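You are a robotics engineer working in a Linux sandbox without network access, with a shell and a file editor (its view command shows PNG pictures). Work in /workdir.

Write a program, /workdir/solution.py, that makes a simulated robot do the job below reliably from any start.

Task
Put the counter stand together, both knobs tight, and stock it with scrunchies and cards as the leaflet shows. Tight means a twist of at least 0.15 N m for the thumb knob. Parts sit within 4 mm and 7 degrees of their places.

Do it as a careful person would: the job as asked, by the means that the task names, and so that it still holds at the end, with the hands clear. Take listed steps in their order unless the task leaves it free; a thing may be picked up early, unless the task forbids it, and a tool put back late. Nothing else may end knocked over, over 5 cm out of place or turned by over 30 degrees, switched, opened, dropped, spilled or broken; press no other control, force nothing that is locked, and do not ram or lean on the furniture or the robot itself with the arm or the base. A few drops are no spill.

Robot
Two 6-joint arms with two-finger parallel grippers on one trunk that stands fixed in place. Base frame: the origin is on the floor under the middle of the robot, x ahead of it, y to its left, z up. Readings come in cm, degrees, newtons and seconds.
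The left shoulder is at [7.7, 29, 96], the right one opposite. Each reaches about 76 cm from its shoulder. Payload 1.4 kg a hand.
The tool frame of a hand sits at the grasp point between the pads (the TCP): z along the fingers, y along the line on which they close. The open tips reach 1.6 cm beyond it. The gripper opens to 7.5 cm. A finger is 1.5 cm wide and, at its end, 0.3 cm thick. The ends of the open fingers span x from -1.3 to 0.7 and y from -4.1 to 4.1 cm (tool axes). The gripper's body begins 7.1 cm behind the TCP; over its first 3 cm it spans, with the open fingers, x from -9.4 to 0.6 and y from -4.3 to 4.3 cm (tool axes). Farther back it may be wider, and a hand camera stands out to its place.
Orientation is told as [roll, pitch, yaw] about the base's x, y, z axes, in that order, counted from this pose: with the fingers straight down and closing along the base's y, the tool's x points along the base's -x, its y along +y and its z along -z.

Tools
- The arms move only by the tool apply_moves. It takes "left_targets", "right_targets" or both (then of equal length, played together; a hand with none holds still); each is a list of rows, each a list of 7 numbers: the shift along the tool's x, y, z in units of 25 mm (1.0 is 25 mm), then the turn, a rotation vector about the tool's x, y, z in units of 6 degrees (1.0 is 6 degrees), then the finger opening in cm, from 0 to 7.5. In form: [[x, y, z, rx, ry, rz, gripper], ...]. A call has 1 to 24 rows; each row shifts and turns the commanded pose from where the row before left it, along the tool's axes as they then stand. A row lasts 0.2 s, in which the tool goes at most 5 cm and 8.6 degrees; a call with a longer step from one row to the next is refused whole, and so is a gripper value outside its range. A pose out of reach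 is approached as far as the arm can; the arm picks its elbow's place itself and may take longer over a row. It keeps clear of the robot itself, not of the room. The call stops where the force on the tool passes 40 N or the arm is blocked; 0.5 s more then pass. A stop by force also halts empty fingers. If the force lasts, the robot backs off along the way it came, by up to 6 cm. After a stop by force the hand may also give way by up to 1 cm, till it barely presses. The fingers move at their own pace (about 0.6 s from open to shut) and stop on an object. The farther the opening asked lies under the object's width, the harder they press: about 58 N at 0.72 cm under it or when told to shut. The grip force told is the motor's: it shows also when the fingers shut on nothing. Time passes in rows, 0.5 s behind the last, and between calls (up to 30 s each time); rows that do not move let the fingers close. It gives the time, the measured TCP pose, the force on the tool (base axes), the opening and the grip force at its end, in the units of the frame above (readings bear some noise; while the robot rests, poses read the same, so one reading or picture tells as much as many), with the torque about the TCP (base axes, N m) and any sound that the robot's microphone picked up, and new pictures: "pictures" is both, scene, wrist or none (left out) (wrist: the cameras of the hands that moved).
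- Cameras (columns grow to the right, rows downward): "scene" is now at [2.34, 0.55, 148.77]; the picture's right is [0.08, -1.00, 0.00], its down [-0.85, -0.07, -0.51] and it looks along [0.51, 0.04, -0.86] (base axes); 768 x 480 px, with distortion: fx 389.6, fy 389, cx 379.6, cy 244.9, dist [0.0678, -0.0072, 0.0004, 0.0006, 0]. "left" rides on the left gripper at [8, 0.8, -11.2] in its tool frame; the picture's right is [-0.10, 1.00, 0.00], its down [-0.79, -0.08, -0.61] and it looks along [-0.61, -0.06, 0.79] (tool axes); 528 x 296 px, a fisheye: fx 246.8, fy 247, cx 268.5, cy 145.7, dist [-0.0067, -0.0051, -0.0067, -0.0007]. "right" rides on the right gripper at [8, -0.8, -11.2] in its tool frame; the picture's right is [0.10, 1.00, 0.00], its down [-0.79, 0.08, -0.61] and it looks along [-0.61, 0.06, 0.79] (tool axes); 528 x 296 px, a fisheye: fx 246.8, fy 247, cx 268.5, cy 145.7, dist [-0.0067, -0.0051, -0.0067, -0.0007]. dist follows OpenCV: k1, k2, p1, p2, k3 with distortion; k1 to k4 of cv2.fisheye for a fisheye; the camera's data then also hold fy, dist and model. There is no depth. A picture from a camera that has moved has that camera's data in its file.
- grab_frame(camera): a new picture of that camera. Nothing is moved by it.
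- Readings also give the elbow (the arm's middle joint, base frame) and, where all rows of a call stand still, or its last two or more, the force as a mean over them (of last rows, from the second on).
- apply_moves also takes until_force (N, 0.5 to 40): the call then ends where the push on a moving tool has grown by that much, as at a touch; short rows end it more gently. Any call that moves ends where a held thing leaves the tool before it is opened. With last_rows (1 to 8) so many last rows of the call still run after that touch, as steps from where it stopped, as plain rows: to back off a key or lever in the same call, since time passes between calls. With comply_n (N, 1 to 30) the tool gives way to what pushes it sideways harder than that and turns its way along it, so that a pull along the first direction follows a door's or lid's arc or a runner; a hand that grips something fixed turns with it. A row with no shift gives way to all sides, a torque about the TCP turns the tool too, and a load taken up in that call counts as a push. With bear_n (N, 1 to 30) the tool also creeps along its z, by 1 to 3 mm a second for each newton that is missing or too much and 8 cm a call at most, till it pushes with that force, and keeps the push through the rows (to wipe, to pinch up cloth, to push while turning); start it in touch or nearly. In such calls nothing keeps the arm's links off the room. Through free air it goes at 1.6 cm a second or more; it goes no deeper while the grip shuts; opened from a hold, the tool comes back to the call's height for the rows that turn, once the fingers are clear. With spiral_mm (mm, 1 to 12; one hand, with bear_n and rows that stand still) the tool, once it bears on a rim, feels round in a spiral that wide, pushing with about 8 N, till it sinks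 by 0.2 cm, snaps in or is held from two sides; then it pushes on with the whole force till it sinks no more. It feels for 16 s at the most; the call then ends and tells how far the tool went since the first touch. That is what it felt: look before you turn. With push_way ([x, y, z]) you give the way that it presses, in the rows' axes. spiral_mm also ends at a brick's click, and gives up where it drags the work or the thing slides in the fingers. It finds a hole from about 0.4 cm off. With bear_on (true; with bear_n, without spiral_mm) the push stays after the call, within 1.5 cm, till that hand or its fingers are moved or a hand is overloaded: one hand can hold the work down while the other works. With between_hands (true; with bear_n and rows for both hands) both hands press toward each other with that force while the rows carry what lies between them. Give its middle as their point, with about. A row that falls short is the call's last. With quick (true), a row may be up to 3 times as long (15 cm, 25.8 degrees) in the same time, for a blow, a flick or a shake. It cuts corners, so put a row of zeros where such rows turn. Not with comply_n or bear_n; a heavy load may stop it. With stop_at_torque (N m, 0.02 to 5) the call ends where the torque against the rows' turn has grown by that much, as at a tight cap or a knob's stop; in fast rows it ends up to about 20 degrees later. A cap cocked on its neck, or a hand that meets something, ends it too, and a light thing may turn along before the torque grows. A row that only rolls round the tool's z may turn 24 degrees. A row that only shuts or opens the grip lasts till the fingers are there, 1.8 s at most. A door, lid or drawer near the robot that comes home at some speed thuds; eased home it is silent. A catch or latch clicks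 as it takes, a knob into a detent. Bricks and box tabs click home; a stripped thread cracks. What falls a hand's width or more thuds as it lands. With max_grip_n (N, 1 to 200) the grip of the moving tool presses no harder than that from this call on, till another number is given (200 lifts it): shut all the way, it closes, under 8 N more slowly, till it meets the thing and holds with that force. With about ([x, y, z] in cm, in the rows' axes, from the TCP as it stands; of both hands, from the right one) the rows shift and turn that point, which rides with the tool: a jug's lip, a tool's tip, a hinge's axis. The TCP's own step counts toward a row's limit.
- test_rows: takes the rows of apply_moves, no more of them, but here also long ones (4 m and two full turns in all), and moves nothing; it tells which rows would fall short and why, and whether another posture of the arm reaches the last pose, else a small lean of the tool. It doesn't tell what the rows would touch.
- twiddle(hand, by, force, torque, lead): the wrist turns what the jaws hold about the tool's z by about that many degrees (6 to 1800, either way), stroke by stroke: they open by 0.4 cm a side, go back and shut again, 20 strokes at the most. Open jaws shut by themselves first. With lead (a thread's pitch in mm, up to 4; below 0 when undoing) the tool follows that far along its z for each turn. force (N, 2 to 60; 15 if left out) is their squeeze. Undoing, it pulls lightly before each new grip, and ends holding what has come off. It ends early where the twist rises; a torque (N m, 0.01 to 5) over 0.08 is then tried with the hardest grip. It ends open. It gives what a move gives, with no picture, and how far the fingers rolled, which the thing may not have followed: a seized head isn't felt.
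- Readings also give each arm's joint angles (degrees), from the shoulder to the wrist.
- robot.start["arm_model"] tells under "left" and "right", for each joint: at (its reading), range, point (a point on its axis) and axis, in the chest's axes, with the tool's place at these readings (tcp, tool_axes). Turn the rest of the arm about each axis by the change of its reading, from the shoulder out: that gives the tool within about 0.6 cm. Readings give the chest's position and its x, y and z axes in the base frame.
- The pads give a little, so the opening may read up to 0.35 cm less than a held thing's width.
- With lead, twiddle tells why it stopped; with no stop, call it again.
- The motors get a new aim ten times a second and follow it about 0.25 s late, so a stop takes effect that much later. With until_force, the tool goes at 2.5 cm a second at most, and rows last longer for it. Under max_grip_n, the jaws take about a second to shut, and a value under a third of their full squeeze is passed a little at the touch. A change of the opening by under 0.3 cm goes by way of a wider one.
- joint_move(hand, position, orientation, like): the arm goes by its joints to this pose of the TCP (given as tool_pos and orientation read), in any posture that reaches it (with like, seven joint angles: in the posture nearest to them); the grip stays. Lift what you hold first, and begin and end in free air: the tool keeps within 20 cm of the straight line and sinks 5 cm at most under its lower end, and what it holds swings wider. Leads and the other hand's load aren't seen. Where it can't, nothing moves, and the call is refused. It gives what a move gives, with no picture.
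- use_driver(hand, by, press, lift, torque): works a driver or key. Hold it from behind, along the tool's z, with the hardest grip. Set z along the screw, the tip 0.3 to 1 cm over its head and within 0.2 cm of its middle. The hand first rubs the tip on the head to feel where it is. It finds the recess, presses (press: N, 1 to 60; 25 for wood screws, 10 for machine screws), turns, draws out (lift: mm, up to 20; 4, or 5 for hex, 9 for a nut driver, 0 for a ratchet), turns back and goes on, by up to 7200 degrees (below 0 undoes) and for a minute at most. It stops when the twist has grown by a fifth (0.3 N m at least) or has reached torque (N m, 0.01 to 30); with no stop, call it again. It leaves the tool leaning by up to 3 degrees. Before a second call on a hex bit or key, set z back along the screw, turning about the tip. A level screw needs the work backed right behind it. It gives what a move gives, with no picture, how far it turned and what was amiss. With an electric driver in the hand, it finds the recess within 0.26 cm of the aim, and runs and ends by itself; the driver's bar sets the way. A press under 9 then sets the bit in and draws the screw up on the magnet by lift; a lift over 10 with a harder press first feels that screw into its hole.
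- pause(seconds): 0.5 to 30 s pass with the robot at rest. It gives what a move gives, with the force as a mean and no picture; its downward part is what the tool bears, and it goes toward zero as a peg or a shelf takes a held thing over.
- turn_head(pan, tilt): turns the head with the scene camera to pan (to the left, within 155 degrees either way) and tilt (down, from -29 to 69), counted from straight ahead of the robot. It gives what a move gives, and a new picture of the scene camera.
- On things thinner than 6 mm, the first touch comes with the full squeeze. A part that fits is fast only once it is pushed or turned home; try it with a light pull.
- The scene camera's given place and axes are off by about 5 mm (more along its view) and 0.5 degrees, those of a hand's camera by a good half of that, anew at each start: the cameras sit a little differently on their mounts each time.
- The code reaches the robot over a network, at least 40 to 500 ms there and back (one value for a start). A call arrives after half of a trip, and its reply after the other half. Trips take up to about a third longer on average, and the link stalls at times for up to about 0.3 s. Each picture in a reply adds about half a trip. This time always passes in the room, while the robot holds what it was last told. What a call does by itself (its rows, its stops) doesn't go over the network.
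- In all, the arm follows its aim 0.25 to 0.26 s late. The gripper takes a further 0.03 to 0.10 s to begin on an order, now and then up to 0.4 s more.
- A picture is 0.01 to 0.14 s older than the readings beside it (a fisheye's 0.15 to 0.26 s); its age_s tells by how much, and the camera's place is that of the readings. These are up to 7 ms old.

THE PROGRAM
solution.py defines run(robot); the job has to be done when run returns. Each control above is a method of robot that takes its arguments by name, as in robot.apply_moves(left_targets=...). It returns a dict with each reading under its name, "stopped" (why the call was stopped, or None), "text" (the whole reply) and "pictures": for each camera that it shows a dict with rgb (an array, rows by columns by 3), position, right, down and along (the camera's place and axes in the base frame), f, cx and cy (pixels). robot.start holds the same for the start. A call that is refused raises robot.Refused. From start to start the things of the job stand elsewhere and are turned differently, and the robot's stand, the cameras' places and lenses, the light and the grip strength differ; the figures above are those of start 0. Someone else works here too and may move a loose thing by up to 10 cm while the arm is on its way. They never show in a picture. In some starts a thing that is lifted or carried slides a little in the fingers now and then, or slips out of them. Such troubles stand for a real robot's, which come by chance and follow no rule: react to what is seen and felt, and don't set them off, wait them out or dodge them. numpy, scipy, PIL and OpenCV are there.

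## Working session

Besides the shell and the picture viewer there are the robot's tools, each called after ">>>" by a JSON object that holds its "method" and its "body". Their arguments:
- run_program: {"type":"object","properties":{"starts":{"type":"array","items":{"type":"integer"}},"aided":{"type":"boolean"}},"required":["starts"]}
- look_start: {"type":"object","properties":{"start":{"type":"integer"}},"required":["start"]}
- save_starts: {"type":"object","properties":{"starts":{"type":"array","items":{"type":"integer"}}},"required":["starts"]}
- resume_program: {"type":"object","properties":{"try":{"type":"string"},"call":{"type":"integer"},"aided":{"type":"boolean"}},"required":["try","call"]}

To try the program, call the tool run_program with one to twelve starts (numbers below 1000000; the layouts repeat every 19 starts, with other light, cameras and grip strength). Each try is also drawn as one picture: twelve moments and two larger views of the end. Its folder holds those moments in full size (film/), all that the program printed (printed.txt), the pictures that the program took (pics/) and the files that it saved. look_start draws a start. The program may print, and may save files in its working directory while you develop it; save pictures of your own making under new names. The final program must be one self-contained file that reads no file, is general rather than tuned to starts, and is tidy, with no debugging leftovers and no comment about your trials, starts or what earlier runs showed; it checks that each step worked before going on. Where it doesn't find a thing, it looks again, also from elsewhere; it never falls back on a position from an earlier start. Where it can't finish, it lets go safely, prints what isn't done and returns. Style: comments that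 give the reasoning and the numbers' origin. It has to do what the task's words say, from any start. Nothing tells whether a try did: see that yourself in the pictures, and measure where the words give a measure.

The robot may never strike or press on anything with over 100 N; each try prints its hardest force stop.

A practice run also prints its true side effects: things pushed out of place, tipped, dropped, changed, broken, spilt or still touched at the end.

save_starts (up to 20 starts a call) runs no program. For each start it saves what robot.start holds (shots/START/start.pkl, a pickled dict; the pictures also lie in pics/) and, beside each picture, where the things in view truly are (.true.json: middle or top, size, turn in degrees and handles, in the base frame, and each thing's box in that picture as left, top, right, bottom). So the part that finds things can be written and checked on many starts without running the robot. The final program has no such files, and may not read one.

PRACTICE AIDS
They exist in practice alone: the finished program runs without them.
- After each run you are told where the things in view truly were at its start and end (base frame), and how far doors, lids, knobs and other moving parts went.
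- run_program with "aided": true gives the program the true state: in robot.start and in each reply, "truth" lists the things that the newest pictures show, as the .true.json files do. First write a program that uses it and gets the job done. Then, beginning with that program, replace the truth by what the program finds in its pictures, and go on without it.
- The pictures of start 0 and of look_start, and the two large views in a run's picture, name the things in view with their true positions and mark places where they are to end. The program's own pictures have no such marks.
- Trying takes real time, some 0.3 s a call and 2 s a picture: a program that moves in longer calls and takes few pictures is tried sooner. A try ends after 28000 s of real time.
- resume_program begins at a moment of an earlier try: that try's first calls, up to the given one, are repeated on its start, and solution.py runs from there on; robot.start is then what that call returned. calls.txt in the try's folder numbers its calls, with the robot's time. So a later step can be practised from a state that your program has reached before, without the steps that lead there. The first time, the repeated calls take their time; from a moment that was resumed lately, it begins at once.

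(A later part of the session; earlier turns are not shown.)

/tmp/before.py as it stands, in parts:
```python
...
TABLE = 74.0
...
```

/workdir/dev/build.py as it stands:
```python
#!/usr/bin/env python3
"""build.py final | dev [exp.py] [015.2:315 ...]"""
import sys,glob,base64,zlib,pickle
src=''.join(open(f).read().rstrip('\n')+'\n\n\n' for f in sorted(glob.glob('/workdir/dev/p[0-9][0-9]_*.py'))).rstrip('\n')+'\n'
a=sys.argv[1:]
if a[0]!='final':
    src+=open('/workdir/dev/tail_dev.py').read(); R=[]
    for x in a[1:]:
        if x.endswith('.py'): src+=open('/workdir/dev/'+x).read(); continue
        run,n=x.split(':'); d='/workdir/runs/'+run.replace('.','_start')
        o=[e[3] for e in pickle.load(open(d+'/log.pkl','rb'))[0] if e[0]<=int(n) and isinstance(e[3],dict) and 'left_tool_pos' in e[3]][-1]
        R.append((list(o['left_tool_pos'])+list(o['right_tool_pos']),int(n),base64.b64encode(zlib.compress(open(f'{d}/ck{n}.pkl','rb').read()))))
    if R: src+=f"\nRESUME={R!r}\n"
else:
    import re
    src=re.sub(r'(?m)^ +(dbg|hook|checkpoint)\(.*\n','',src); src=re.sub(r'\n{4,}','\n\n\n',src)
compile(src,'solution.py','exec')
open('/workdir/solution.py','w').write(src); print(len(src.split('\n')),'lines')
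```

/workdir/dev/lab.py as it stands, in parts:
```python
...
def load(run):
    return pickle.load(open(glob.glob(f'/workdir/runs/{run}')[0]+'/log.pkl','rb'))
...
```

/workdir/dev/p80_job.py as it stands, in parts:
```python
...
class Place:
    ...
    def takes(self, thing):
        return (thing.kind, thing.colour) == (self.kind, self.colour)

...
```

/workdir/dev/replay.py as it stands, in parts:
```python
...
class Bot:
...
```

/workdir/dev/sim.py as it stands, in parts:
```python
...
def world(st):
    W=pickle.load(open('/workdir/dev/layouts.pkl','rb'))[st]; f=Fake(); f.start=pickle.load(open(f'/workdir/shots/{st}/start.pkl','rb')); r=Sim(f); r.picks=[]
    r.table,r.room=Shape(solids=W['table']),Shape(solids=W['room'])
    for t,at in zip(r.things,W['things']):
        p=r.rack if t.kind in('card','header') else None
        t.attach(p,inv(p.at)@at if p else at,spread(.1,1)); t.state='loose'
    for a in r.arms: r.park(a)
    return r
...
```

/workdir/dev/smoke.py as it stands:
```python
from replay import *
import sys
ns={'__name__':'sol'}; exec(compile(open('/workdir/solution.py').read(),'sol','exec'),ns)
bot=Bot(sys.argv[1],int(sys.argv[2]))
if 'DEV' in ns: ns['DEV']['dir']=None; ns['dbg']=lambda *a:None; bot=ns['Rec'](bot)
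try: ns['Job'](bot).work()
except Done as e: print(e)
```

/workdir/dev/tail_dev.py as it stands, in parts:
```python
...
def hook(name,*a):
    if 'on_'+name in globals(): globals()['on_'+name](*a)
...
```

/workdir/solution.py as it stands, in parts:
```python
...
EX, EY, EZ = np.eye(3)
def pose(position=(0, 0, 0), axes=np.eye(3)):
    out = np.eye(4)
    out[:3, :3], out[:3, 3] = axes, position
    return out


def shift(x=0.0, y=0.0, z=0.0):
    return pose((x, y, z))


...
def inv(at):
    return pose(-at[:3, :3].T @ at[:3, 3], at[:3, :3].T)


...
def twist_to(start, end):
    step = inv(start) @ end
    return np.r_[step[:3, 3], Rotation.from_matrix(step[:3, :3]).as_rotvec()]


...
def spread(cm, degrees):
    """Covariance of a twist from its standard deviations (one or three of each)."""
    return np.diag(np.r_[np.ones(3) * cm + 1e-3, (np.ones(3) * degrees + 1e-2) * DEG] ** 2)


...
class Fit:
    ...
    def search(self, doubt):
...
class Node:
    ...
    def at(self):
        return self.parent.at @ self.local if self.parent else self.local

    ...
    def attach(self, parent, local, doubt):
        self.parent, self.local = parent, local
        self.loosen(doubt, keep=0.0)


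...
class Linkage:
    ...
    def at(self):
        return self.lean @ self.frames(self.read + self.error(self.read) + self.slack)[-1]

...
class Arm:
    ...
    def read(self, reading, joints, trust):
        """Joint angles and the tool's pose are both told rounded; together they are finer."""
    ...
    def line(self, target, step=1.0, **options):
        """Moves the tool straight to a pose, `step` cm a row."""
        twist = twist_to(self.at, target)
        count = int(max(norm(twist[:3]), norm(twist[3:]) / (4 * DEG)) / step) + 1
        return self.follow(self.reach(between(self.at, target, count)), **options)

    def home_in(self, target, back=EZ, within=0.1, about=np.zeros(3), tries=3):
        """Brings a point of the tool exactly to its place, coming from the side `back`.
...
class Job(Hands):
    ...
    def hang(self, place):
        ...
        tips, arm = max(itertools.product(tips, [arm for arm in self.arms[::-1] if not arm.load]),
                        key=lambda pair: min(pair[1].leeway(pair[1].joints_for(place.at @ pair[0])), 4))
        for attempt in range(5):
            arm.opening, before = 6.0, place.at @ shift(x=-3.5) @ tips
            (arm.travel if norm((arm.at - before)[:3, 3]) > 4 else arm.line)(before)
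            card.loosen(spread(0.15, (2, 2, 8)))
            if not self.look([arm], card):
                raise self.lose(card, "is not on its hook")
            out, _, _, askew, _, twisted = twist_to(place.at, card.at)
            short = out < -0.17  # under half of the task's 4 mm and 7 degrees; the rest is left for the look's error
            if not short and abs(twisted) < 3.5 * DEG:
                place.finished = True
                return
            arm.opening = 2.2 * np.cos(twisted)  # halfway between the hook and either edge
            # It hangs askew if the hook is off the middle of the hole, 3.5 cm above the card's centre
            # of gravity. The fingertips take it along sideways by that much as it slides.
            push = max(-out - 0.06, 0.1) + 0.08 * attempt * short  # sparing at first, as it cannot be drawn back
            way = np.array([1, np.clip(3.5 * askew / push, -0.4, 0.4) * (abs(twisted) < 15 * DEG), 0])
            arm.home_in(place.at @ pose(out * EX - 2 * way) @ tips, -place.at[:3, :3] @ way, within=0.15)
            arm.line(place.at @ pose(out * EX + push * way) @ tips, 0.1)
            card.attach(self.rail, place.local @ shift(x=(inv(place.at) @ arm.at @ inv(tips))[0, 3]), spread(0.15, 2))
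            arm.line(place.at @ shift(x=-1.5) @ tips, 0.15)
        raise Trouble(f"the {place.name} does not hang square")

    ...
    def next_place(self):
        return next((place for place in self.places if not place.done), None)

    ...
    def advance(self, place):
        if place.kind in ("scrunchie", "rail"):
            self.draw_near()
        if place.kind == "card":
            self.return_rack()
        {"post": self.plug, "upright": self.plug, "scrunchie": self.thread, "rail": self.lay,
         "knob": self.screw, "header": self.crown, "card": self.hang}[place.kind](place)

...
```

```bash
cd /workdir/dev; python3 - <<'E'
import json,numpy as np
for n in (1066,1074,1081,1084):
    j=json.load(open(f'/workdir/runs/062_start149/pics/{n}_right.json')); print(n,{k:j[k] for k in j if k in('position','along')})
E
cat tail_dev.py | head -90
```

```text
1066 {'position': [21.67, -8.0, 95.23], 'along': [0.9468, 0.052, -0.3175]}
1074 {'position': [21.75, -8.19, 95.03], 'along': [0.9483, 0.0491, -0.3135]}
1081 {'position': [21.9, -8.12, 95.1], 'along': [0.9509, 0.0532, -0.305]}
1084 {'position': [21.97, -2.95, 95.11], 'along': [0.9499, 0.0497, -0.3084]}

# ================= DEV HARNESS (not part of the final file)
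import pickle, io, time, traceback, os, sys
np.set_printoptions(precision=2, suppress=True, linewidth=200)
DEV = dict(log=[], obs=[], n=0, t=0.0, out=[], truth={}, dir='.')
def _slim(o):
    o = dict(o)
    if 'pictures' in o: o['pictures'] = {c: {k: v for k, v in p.items() if k != 'rgb'} for c, p in o['pictures'].items()}
    return o
def dbg(*a):
    s = f"[{DEV['n']} {DEV['t']:.0f}s] " + ' '.join(str(round(float(x), 2) if isinstance(x, (float, np.floating)) else x) for x in a)
    if DEV['dir']:
        with open('debug.txt', 'a') as f: f.write(s + '\n')
    else: print(s)
class Rec:
    def __init__(s, robot):
        s.r = robot; s.Refused = robot.Refused; s.start = robot.start; DEV['log'].append((DEV['n'], 'start', {}, _slim(robot.start)))
        DEV['truth'] = robot.start.get('truth')
    def __getattr__(s, n):
        def f(**k):
            try: o = getattr(s.r, n)(**k)
            except s.Refused as e:
                DEV['log'].append((DEV['n'], n, k, str(e))); dbg('REFUSED', n, str(e)[:300]); raise
            DEV['n'] += 1; DEV['t'] = o.get('t', DEV['t'])
            DEV['log'].append((DEV['n'], n, k, _slim(o)))
            if 'truth' in o: DEV['truth'] = o['truth']
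            extra = [l for l in o['text'].split('\n') if not l.startswith(('t:', 'left_', 'right_', 'chest', 'head pan', 'left joints', 'right joints', 'stops so far')) and l.strip()]
            if extra and n not in ('grab_frame', 'turn_head'): dbg('  >', n, ' | '.join(extra)[:600])
            return o
        return f
class _P(pickle.Pickler):
    def persistent_id(s, o):
        if isinstance(o, Rec): return 'robot'
        if isinstance(o, type) and o.__module__ == Rig.__module__ and globals().get(o.__name__) is o: return o.__name__
def checkpoint(rig, label=''):
    if DEV['dir']:
        with open(f"ck{DEV['n']}.pkl", 'wb') as f: _P(f).dump(rig)
    dbg('CHECKPOINT', label)
def restore(fn, robot):
    class U(pickle.Unpickler):
        def persistent_load(s, i): return robot if i == 'robot' else globals()[i]
    return U(open(fn, 'rb') if isinstance(fn, str) else io.BytesIO(fn)).load()
_obs = Filter.observe
def _observe(self, view, node, shape, cover, *a, **k):
    g = inv(view.camera.at) @ node.at
    fit = _obs(self, view, node, shape, cover, *a, **k)
    px = lambda at: Outline(view, shape, at, fit.cover).pixels.astype(np.float32)
    DEV['obs'].append(dict(n=view.n, cam=view.cam, name=str(node) if isinstance(node, Thing) else 'fingers', guess=px(view.at @ g),
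                           fit=px(view.at @ g @ inv(fit.guess) @ fit.at), match=fit.match, due=fit.due, surprise=fit.surprise, good=fit.good,
                           at=node.at, view=view.at, away=twist_to(fit.guess, fit.at)))
    return fit
Filter.observe = _observe
_vi = View.__init__
def _vinit(self, picture, *a):
    _vi(self, picture, *a); self.n = DEV['n']
    self.cam = ([c for c, p in DEV['log'][-1][3].get('pictures', {}).items() if list(p['position']) == list(picture['position'])] + ['?'])[0] if DEV['log'] else '?'
View.__init__ = _vinit
_run = globals().get('run')
def run(robot):
    t0 = time.process_time()
    if 'RESUME' in globals():
        here = list(robot.start.get('left_tool_pos', [0] * 3)) + list(robot.start.get('right_tool_pos', [0] * 3))
        _, DEV['n'], blob = min(RESUME, key=lambda e: norm(np.subtract(e[0], here)))
    r = Rec(robot)
    try:
        if 'RESUME' in globals():
            import base64, zlib
            job = restore(zlib.decompress(base64.b64decode(blob)), r)
            for t in job.things:
                new = Thing(Filter(), t.kind, t.colour)
                for k, v in vars(new).items():
                    if k in ('coloured', 'plain', 'skin', 'rests', 'middle') or k not in vars(t): setattr(t, k, v)
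            hook('restored', job)
            if 'experiment' in globals(): experiment(job)
            else: job.work(); checkpoint(job, 'end'); job.leave()
        elif 'experiment' in globals(): experiment((globals().get('Job') or Rig)(r))
        else: _run(r)
    except Exception:
        dbg(traceback.format_exc()); print(traceback.format_exc()[-500:])
    finally:
        dbg('cpu', time.process_time() - t0)
        if DEV['dir']: pickle.dump((DEV['log'], DEV['obs']), open('log.pkl', 'wb'))
def rel(thing,goal):
    t=twist_to(goal,thing.at); return np.r_[t[:3],t[3:]/DEG]
def tr(name):
    return [(t['centre'],t['foot_top_z'],t['yaw']) for t in DEV['truth'] or [] if name in t['name']]
def hook(name,*a):
    if 'on_'+name in globals(): globals()['on_'+name](*a)
Arm.stale=np.inf
Job.rack_stood=None
```

```bash
cd /workdir/dev; cat replay.py; ls -d ../runs/060* ../runs/058* | tr '\n' ' '; grep CHECKPOINT ../runs/060_start298/debug.txt | tail -12
```

```text
"""Runs a try's own solution.py on its logged replies. side(ns) may patch it first."""
import pickle,glob,cv2,os,io,contextlib,numpy as np
class Done(BaseException): pass
class Bot:
    class Refused(Exception): pass
    def __init__(s,run,last=10**9):
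        s.d='/workdir/runs/'+run; s.L=pickle.load(open(s.d+'/log.pkl','rb'))[0]; s.i=0; s.last=last
        nums=sorted({int(f.split('/')[-1].split('_')[0]) for f in glob.glob(s.d+'/pics/*.png')})
        ent=[e[0] for e in s.L if isinstance(e[3],dict) and e[3].get('pictures')]
        s.fn=dict(zip(ent[::-1],nums[::-1])); s.start=s.reply('start')
    def reply(s,name):
        if s.i>=len(s.L): raise Done('end')
        n,nm,k,o=s.L[s.i]; s.i+=1
        if nm!=name or n>s.last: raise Done(f'diverged {n} {nm} {name}')
        if not isinstance(o,dict): raise s.Refused(o)
        if o.get('pictures'): o={**o,'pictures':{c:{**p,'rgb':cv2.imread(f'{s.d}/pics/{s.fn[n]:03d}_{c}.png')[:,:,::-1].copy()} for c,p in o['pictures'].items()}}
        return o
    def __getattr__(s,name): return lambda **k: s.reply(name)
def replay(run,side=None,last=10**9):
    ns={'__name__':'sol'}; exec(compile(open(f'/workdir/runs/{run}/solution.py').read(),'sol','exec'),ns)
    ns['DEV']['dir']=None; ns['dbg']=lambda *a:None
    if side: side(ns)
    bot=Bot(run,last); why='returned'
    try:
        with contextlib.redirect_stdout(io.StringIO()):
            job=ns['JOB']=ns['Job'](ns['Rec'](bot)); job.work()
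    except Done as e: why=str(e)
    return ns,why,bot
../runs/058_start121 ../runs/058_start129 ../runs/058_start130 ../runs/058_start201 ../runs/058_start243 ../runs/058_start255 ../runs/058_start268 ../runs/058_start272 ../runs/058_start282 ../runs/058_start289 ../runs/058_start292 ../runs/058_start298 ../runs/060_start121 ../runs/060_start203 ../runs/060_start204 ../runs/060_start205 ../runs/060_start206 ../runs/060_start216 ../runs/060_start217 ../runs/060_start236 ../runs/060_start276 ../runs/060_start281 ../runs/060_start284 ../runs/060_start298 [411 801s] CHECKPOINT left pink knob
[609 1132s] CHECKPOINT right pink knob
[824 1488s] CHECKPOINT header
[824 1488s] CHECKPOINT presented
[856 1546s] CHECKPOINT orange card
[886 1605s] CHECKPOINT green card
[918 1665s] CHECKPOINT orange card
[921 1669s] CHECKPOINT red card
[952 1730s] CHECKPOINT orange card
[955 1735s] CHECKPOINT blue card
[982 1788s] CHECKPOINT green card
[988 1801s] CHECKPOINT end
```

```bash
cd /workdir/dev; cat > t_push.py <<'E'
import sys,re,glob,pickle,numpy as np,io,contextlib
from replay import Bot,Done
R=[]
for d in sorted(glob.glob('/workdir/runs/'+sys.argv[1])):
    run=d.split('/')[-1]
    m=re.search(r'\[(\d+) \d+s\] CHECKPOINT orange card',open(d+'/debug.txt').read())
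    if not m: continue
    n=int(m.group(1)); src=open(d+'/solution.py').read()
    a="            arm.line(place.at @ pose(out * EX + push * way) @ tips, 0.1)\n"; assert a in src
    src=src.replace(a,"            t0=twist_to(place.at @ pose(out * EX - 2 * way), arm.at @ inv(tips))\n"+a+"            REC.append(['push',place.name,attempt,out,push,t0,twist_to(place.at, arm.at @ inv(tips)),np.degrees(np.arccos(-arm.at[2,2])),arm.side])\n")
    b="            out, _, _, askew, _, twisted = twist_to(place.at, card.at)\n"; assert b in src
    src=src.replace(b,b+"            REC.append(['look',place.name,attempt,out,[t for t in tr('hang') if abs(t[0][1] - card.at[1, 3]) < 2.5],tr('rail'),self.rail.local[0,3],card.at[0,3]])\n")
    ns={'__name__':'sol','REC':[]}; exec(compile(src,'sol','exec'),ns); ns['DEV']['dir']=None; ns['dbg']=lambda *a:None
    bot=Bot(run); bot.i=max(i for i,e in enumerate(bot.L) if e[0]==n and isinstance(e[3],dict))+1
    ns['DEV']['n']=n
    try:
        with contextlib.redirect_stdout(io.StringIO()):
            job=ns['restore'](f'{d}/ck{n}.pkl',ns['Rec'](bot))
            while job.next_place(): job.advance(job.next_place())
        why='ok'
    except BaseException as e: why=repr(e)
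    print(run,why,len(ns['REC']),flush=True); R.append((run,ns['REC']))
pickle.dump(R,open(f'/tmp/push{sys.argv[1][:3]}.pkl','wb'))
E
(OMP_NUM_THREADS=1 timeout 400 python3 t_push.py '058*' > /tmp/a.txt &  OMP_NUM_THREADS=1 timeout 400 python3 t_push.py '060*' > /tmp/b.txt; wait); cat /tmp/a.txt /tmp/b.txt | tr '\n' ';'
cat > /tmp/an.py <<'E'
import pickle,numpy as np
np.set_printoptions(precision=2,suppress=True,linewidth=200)
A=[]
for f in ('058','060'):
    for run,rec in pickle.load(open(f'/tmp/push{f}.pkl','rb')):
        row=[]
        for p,a,b in zip(rec,rec[1:],rec[2:]):
            if a[0]=='push' and b[0]=='look' and a[1]==b[1]:
                aim=a[3]+a[4]; A.append((a[2],a[5][0],a[6][0]-aim,b[3]-a[6][0],b[3]-aim,b[6]-p[6],a[7],a[6][2])); row.append(np.array(A[-1][2:4]))
        print(run,*row)
A=np.array(A); print('attempt start exec model total raildrift tilt z\n',A.mean(0),'\n',A.std(0)); print(np.corrcoef(A.T))
E
echo; python3 /tmp/an.py
```

```text
058_start121 Trouble('no free way for the right arm') 0;058_start129 Trouble('the orange card was missed by the fingers') 0;058_start130 ok 15;058_start201 ok 15;058_start243 ok 19;058_start255 ok 15;058_start268 ok 15;058_start272 ok 15;058_start282 ok 15;058_start289 ok 15;058_start292 ok 17;060_start121 ok 15;060_start203 ok 15;060_start204 ok 17;060_start205 ok 15;060_start206 Trouble('the right arm stopped on its way: None') 7;060_start216 ok 15;060_start217 ok 17;060_start236 ok 15;060_start281 ok 17;060_start284 ok 15;060_start298 ok 15;
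058_start121
058_start129
058_start130 [-0.04  0.06] [0.03 0.06] [0.02 0.05] [-0.01  0.04]
058_start201 [-0.05 -0.01] [0.08 0.03] [-0.14  0.05] [-0.15  0.01]
058_start243 [-0.29  0.02] [-0.16  0.02] [-0.18  0.01] [-0.16  0.05] [-0.31  0.05] [-0.16 -0.01]
058_start255 [-0.07  0.04] [0.02 0.11] [-0.22  0.07] [-0.01  0.03]
058_start268 [-0.02  0.07] [-0.2   0.09] [-0.21  0.05] [-0.12  0.06]
058_start272 [-0.11  0.09] [-0.04  0.06] [-0.08  0.08] [-0.07  0.02]
058_start282 [0.09 0.08] [-0.08  0.07] [-0.22  0.05] [-0.01  0.  ]
058_start289 [-0.17 -0.01] [-0.28  0.06] [-0.05  0.02] [ 0.15 -0.02]
058_start292 [-0.48  0.1 ] [-0.04  0.03] [0.17 0.04] [0.06 0.07] [-0.16  0.03]
060_start121 [0.17 0.09] [-0.    0.08] [-0.14  0.07] [-0.12  0.06]
060_start203 [-0.07 -0.01] [0.02 0.01] [-0.16  0.  ] [-0.09  0.  ]
060_start204 [-0.11  0.12] [-0.25  0.08] [-0.03  0.1 ] [-0.32  0.06] [-0.24  0.05]
060_start205 [-0.08  0.08] [-0.02  0.05] [-0.07  0.05] [0.02 0.05]
060_start206 [-0.08 -0.02] [-0.13  0.05]
060_start216 [0.18 0.06] [-0.05  0.04] [-0.14  0.08] [0.11 0.03]
060_start217 [-0.13  0.08] [-0.09  0.05] [-0.29  0.04] [-0.23  0.07] [0.04 0.05]
060_start236 [-0.05  0.08] [-0.16  0.1 ] [-0.1   0.08] [-0.1   0.06]
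060_start281 [-0.2   0.07] [-0.14  0.03] [-0.24  0.04] [-0.19  0.01] [-0.12  0.02]
060_start284 [-0.12  0.14] [-0.04  0.03] [-0.19  0.04] [-0.11  0.03]
060_start298 [-0.17  0.02] [-0.19  0.06] [-0.19  0.02] [-0.07  0.02]
attempt start exec model total raildrift tilt z
 [ 0.06  0.02 -0.1   0.05 -0.05  0.01 37.37  0.05] 
 [0.24 0.11 0.12 0.03 0.12 0.01 0.43 0.1 ]
[[ 1.   -0.21 -0.14 -0.12 -0.17 -0.03 -0.07 -0.14]
 [-0.21  1.    0.16 -0.11  0.12  0.07  0.12  0.11]
 [-0.14  0.16  1.   -0.04  0.96 -0.14  0.32  0.43]
 [-0.12 -0.11 -0.04  1.    0.24  0.21 -0.14 -0.17]
 [-0.17  0.12  0.96  0.24  1.   -0.08  0.27  0.37]
 [-0.03  0.07 -0.14  0.21 -0.08  1.    0.25 -0.03]
 [-0.07  0.12  0.32 -0.14  0.27  0.25  1.    0.1 ]
 [-0.14  0.11  0.43 -0.17  0.37 -0.03  0.1   1.  ]]
```

```bash
cd /workdir/dev; ./E <<'E'
sub("""            push = max(-out - 0.06, 0.1) + 0.08 * attempt * short  # sparing at first, as it cannot be drawn back
""", """            push = max(-out, 0.1) + 0.05 * attempt * short
""")
sub("""            arm.home_in(place.at @ pose(out * EX - 2 * way) @ tips, -place.at[:3, :3] @ way, within=0.15)
            arm.line(place.at @ pose(out * EX + push * way) @ tips, 0.1)
            card.attach(self.rail, place.local @ shift(x=(inv(place.at) @ arm.at @ inv(tips))[0, 3]), spread(0.15, 2))
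            arm.line(place.at @ shift(x=-1.5) @ tips, 0.15)
""", """            pushed = self.ease_along(arm, place.at @ shift(x=out), tips, way, push)
            card.attach(self.rail, place.local @ shift(x=out + pushed), spread(0.15, 2))
""")
sub("""    def hang(self, place):
""", '''    def ease_along(self, arm, card_at, tips, way, push):
        """Pushes a card `push` cm along its hook. Returns how far it went.

        A stroke ends up to 3 mm off its aim, and a card cannot be drawn back. So the first
        stroke is that much too short, and each further one adds some of what is missing.
        """
        arm.home_in(card_at @ pose(-2 * way) @ tips, -card_at[:3, :3] @ way, within=0.15)
        aim, pushed = push - 0.3, 0
        for _ in range(7):
            arm.line(card_at @ pose(aim * way) @ tips, 0.1)
            pushed = max(pushed, (inv(card_at) @ arm.at @ inv(tips))[0, 3])
            arm.line(card_at @ pose((push - 1.6) * way) @ tips, 0.15)
            if pushed > push - 0.09:
                break
            aim += min(0.7 * (push - pushed), 0.2)
        return pushed

    def hang(self, place):
''')
E
./build.py final; python3 lint.py; diff final_062.py.txt ../solution.py; OMP_NUM_THREADS=1 timeout 500 python3 smoke.py 060_start298 60 | tail -3; sed -n 1,60p sim.py | cut -c1-200
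```

```text
2481 lines
unused []
long [] 2481
2329a2330,2346
>     def ease_along(self, arm, card_at, tips, way, push):
>         """Pushes a card `push` cm along its hook. Returns how far it went.
> 
>         A stroke ends up to 3 mm off its aim, and a card cannot be drawn back. So the first
>         stroke is that much too short, and each further one adds some of what is missing.
>         """
>         arm.home_in(card_at @ pose(-2 * way) @ tips, -card_at[:3, :3] @ way, within=0.15)
>         aim, pushed = push - 0.3, 0
>         for _ in range(7):
>             arm.line(card_at @ pose(aim * way) @ tips, 0.1)
>             pushed = max(pushed, (inv(card_at) @ arm.at @ inv(tips))[0, 3])
>             arm.line(card_at @ pose((push - 1.6) * way) @ tips, 0.15)
>             if pushed > push - 0.09:
>                 break
>             aim += min(0.7 * (push - pushed), 0.2)
>         return pushed
> 
2357c2374
<             push = max(-out - 0.06, 0.1) + 0.08 * attempt * short  # sparing at first, as it cannot be drawn back
---
>             push = max(-out, 0.1) + 0.05 * attempt * short
2359,2362c2376,2377
<             arm.home_in(place.at @ pose(out * EX - 2 * way) @ tips, -place.at[:3, :3] @ way, within=0.15)
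<             arm.line(place.at @ pose(out * EX + push * way) @ tips, 0.1)
<             card.attach(self.rail, place.local @ shift(x=(inv(place.at) @ arm.at @ inv(tips))[0, 3]), spread(0.15, 2))
<             arm.line(place.at @ shift(x=-1.5) @ tips, 0.15)
---
>             pushed = self.ease_along(arm, place.at @ shift(x=out), tips, way, push)
>             card.attach(self.rail, place.local @ shift(x=out + pushed), spread(0.15, 2))
diverged 61 apply_moves apply_moves
"""planning-only simulation: perfect arms, things are where believed"""
exec(open('/workdir/dev/lab.py').read())
import os,traceback
V=os.environ.get('V')
def dbg(*a):
    if V: print('   ',*a)
tr=hook=lambda *a:[]; rel=lambda *a:0; checkpoint=lambda *a:0
class Good: good=True; due=50; match=1
class Sim(Job):
    calls=0
    def call(s,name,**k):
        s.calls+=1
        for a in s.arms:
            if a.side+'_targets' in k:
                a.linkage.read=a.goal.copy(); a.reading=a.linkage.frames(a.goal)[-1]
                a.width=a.opening if a.opening>0 else (a.hold.width if a.load else getattr(a,'want',0))
        return {'stopped':None,'text':''}
    def close_in(s,arm,thing,at,opening,*a):
        g=min(GRIPS[thing.kind],key=lambda g:abs(g.opening-opening)); arm.want=g.width; s.picks.append(thing.kind[:2]+arm.side[0].upper()); return Job.close_in(s,arm,thing,at,opening,*a)
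    def view(s,arm=None): return None
    def observe(s,*a,**k): return Good
    def survey(s,*a,**k): pass
def world(st):
    W=pickle.load(open('/workdir/dev/layouts.pkl','rb'))[st]; f=Fake(); f.start=pickle.load(open(f'/workdir/shots/{st}/start.pkl','rb')); r=Sim(f); r.picks=[]
    r.table,r.room=Shape(solids=W['table']),Shape(solids=W['room'])
    for t,at in zip(r.things,W['things']):
        p=r.rack if t.kind in('card','header') else None
        t.attach(p,inv(p.at)@at if p else at,spread(.1,1)); t.state='loose'
    for a in r.arms: r.park(a)
    return r
def save_layouts(runs):
    fn='/workdir/dev/layouts.pkl'; W=pickle.load(open(fn,'rb')) if os.path.exists(fn) else {}
    for run in runs:
        r,v=surveyed(run); lost=[str(t) for t in r.things if t.state=='lost']
        if lost: print(run,lost)
        else: W[int(run.split('start')[1])%19]=dict(table=r.table.solids,room=r.room.solids,things=[t.at for t in r.things])
    pickle.dump(W,open(fn,'wb'))
def each(f):
    from multiprocessing import Pool
    sts=[int(a) for a in sys.argv[1:]] or sorted(pickle.load(open('/workdir/dev/layouts.pkl','rb')))
    with Pool(2) as p:
        for st,o in zip(sts,p.imap(f,sts)): print(st,o)
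```

```bash
cd /workdir/dev; cat > /tmp/t.py <<'E'
exec(open('/workdir/dev/sim.py').read())
r=world(0)
r.plinth.attach(None,shift(40,2,TABLE),spread(.1,1))
used=set()
for p in r.places:
    if p.kind=='card': continue
    t=next(t for t in r.things if p.takes(t) and id(t) not in used); used.add(id(t))
    t.attach(p.base,p.local,spread(.1,1)); t.state='home'; p.thing=t; p.finished=True
for p in r.places:
    if p.kind=='card':
        c=r.calls; r.hang(p); print(p.name,p.done,twist_to(p.at,p.thing.at)[:3],r.calls-c)
E
OMP_NUM_THREADS=1 timeout 300 python3 /tmp/t.py
```

```text
orange card True [-0.06  0.    0.  ] 23
green card True [-0.06  0.    0.  ] 26
red card True [-0.06  0.    0.  ] 26
blue card True [-0.05  0.    0.  ] 26
```

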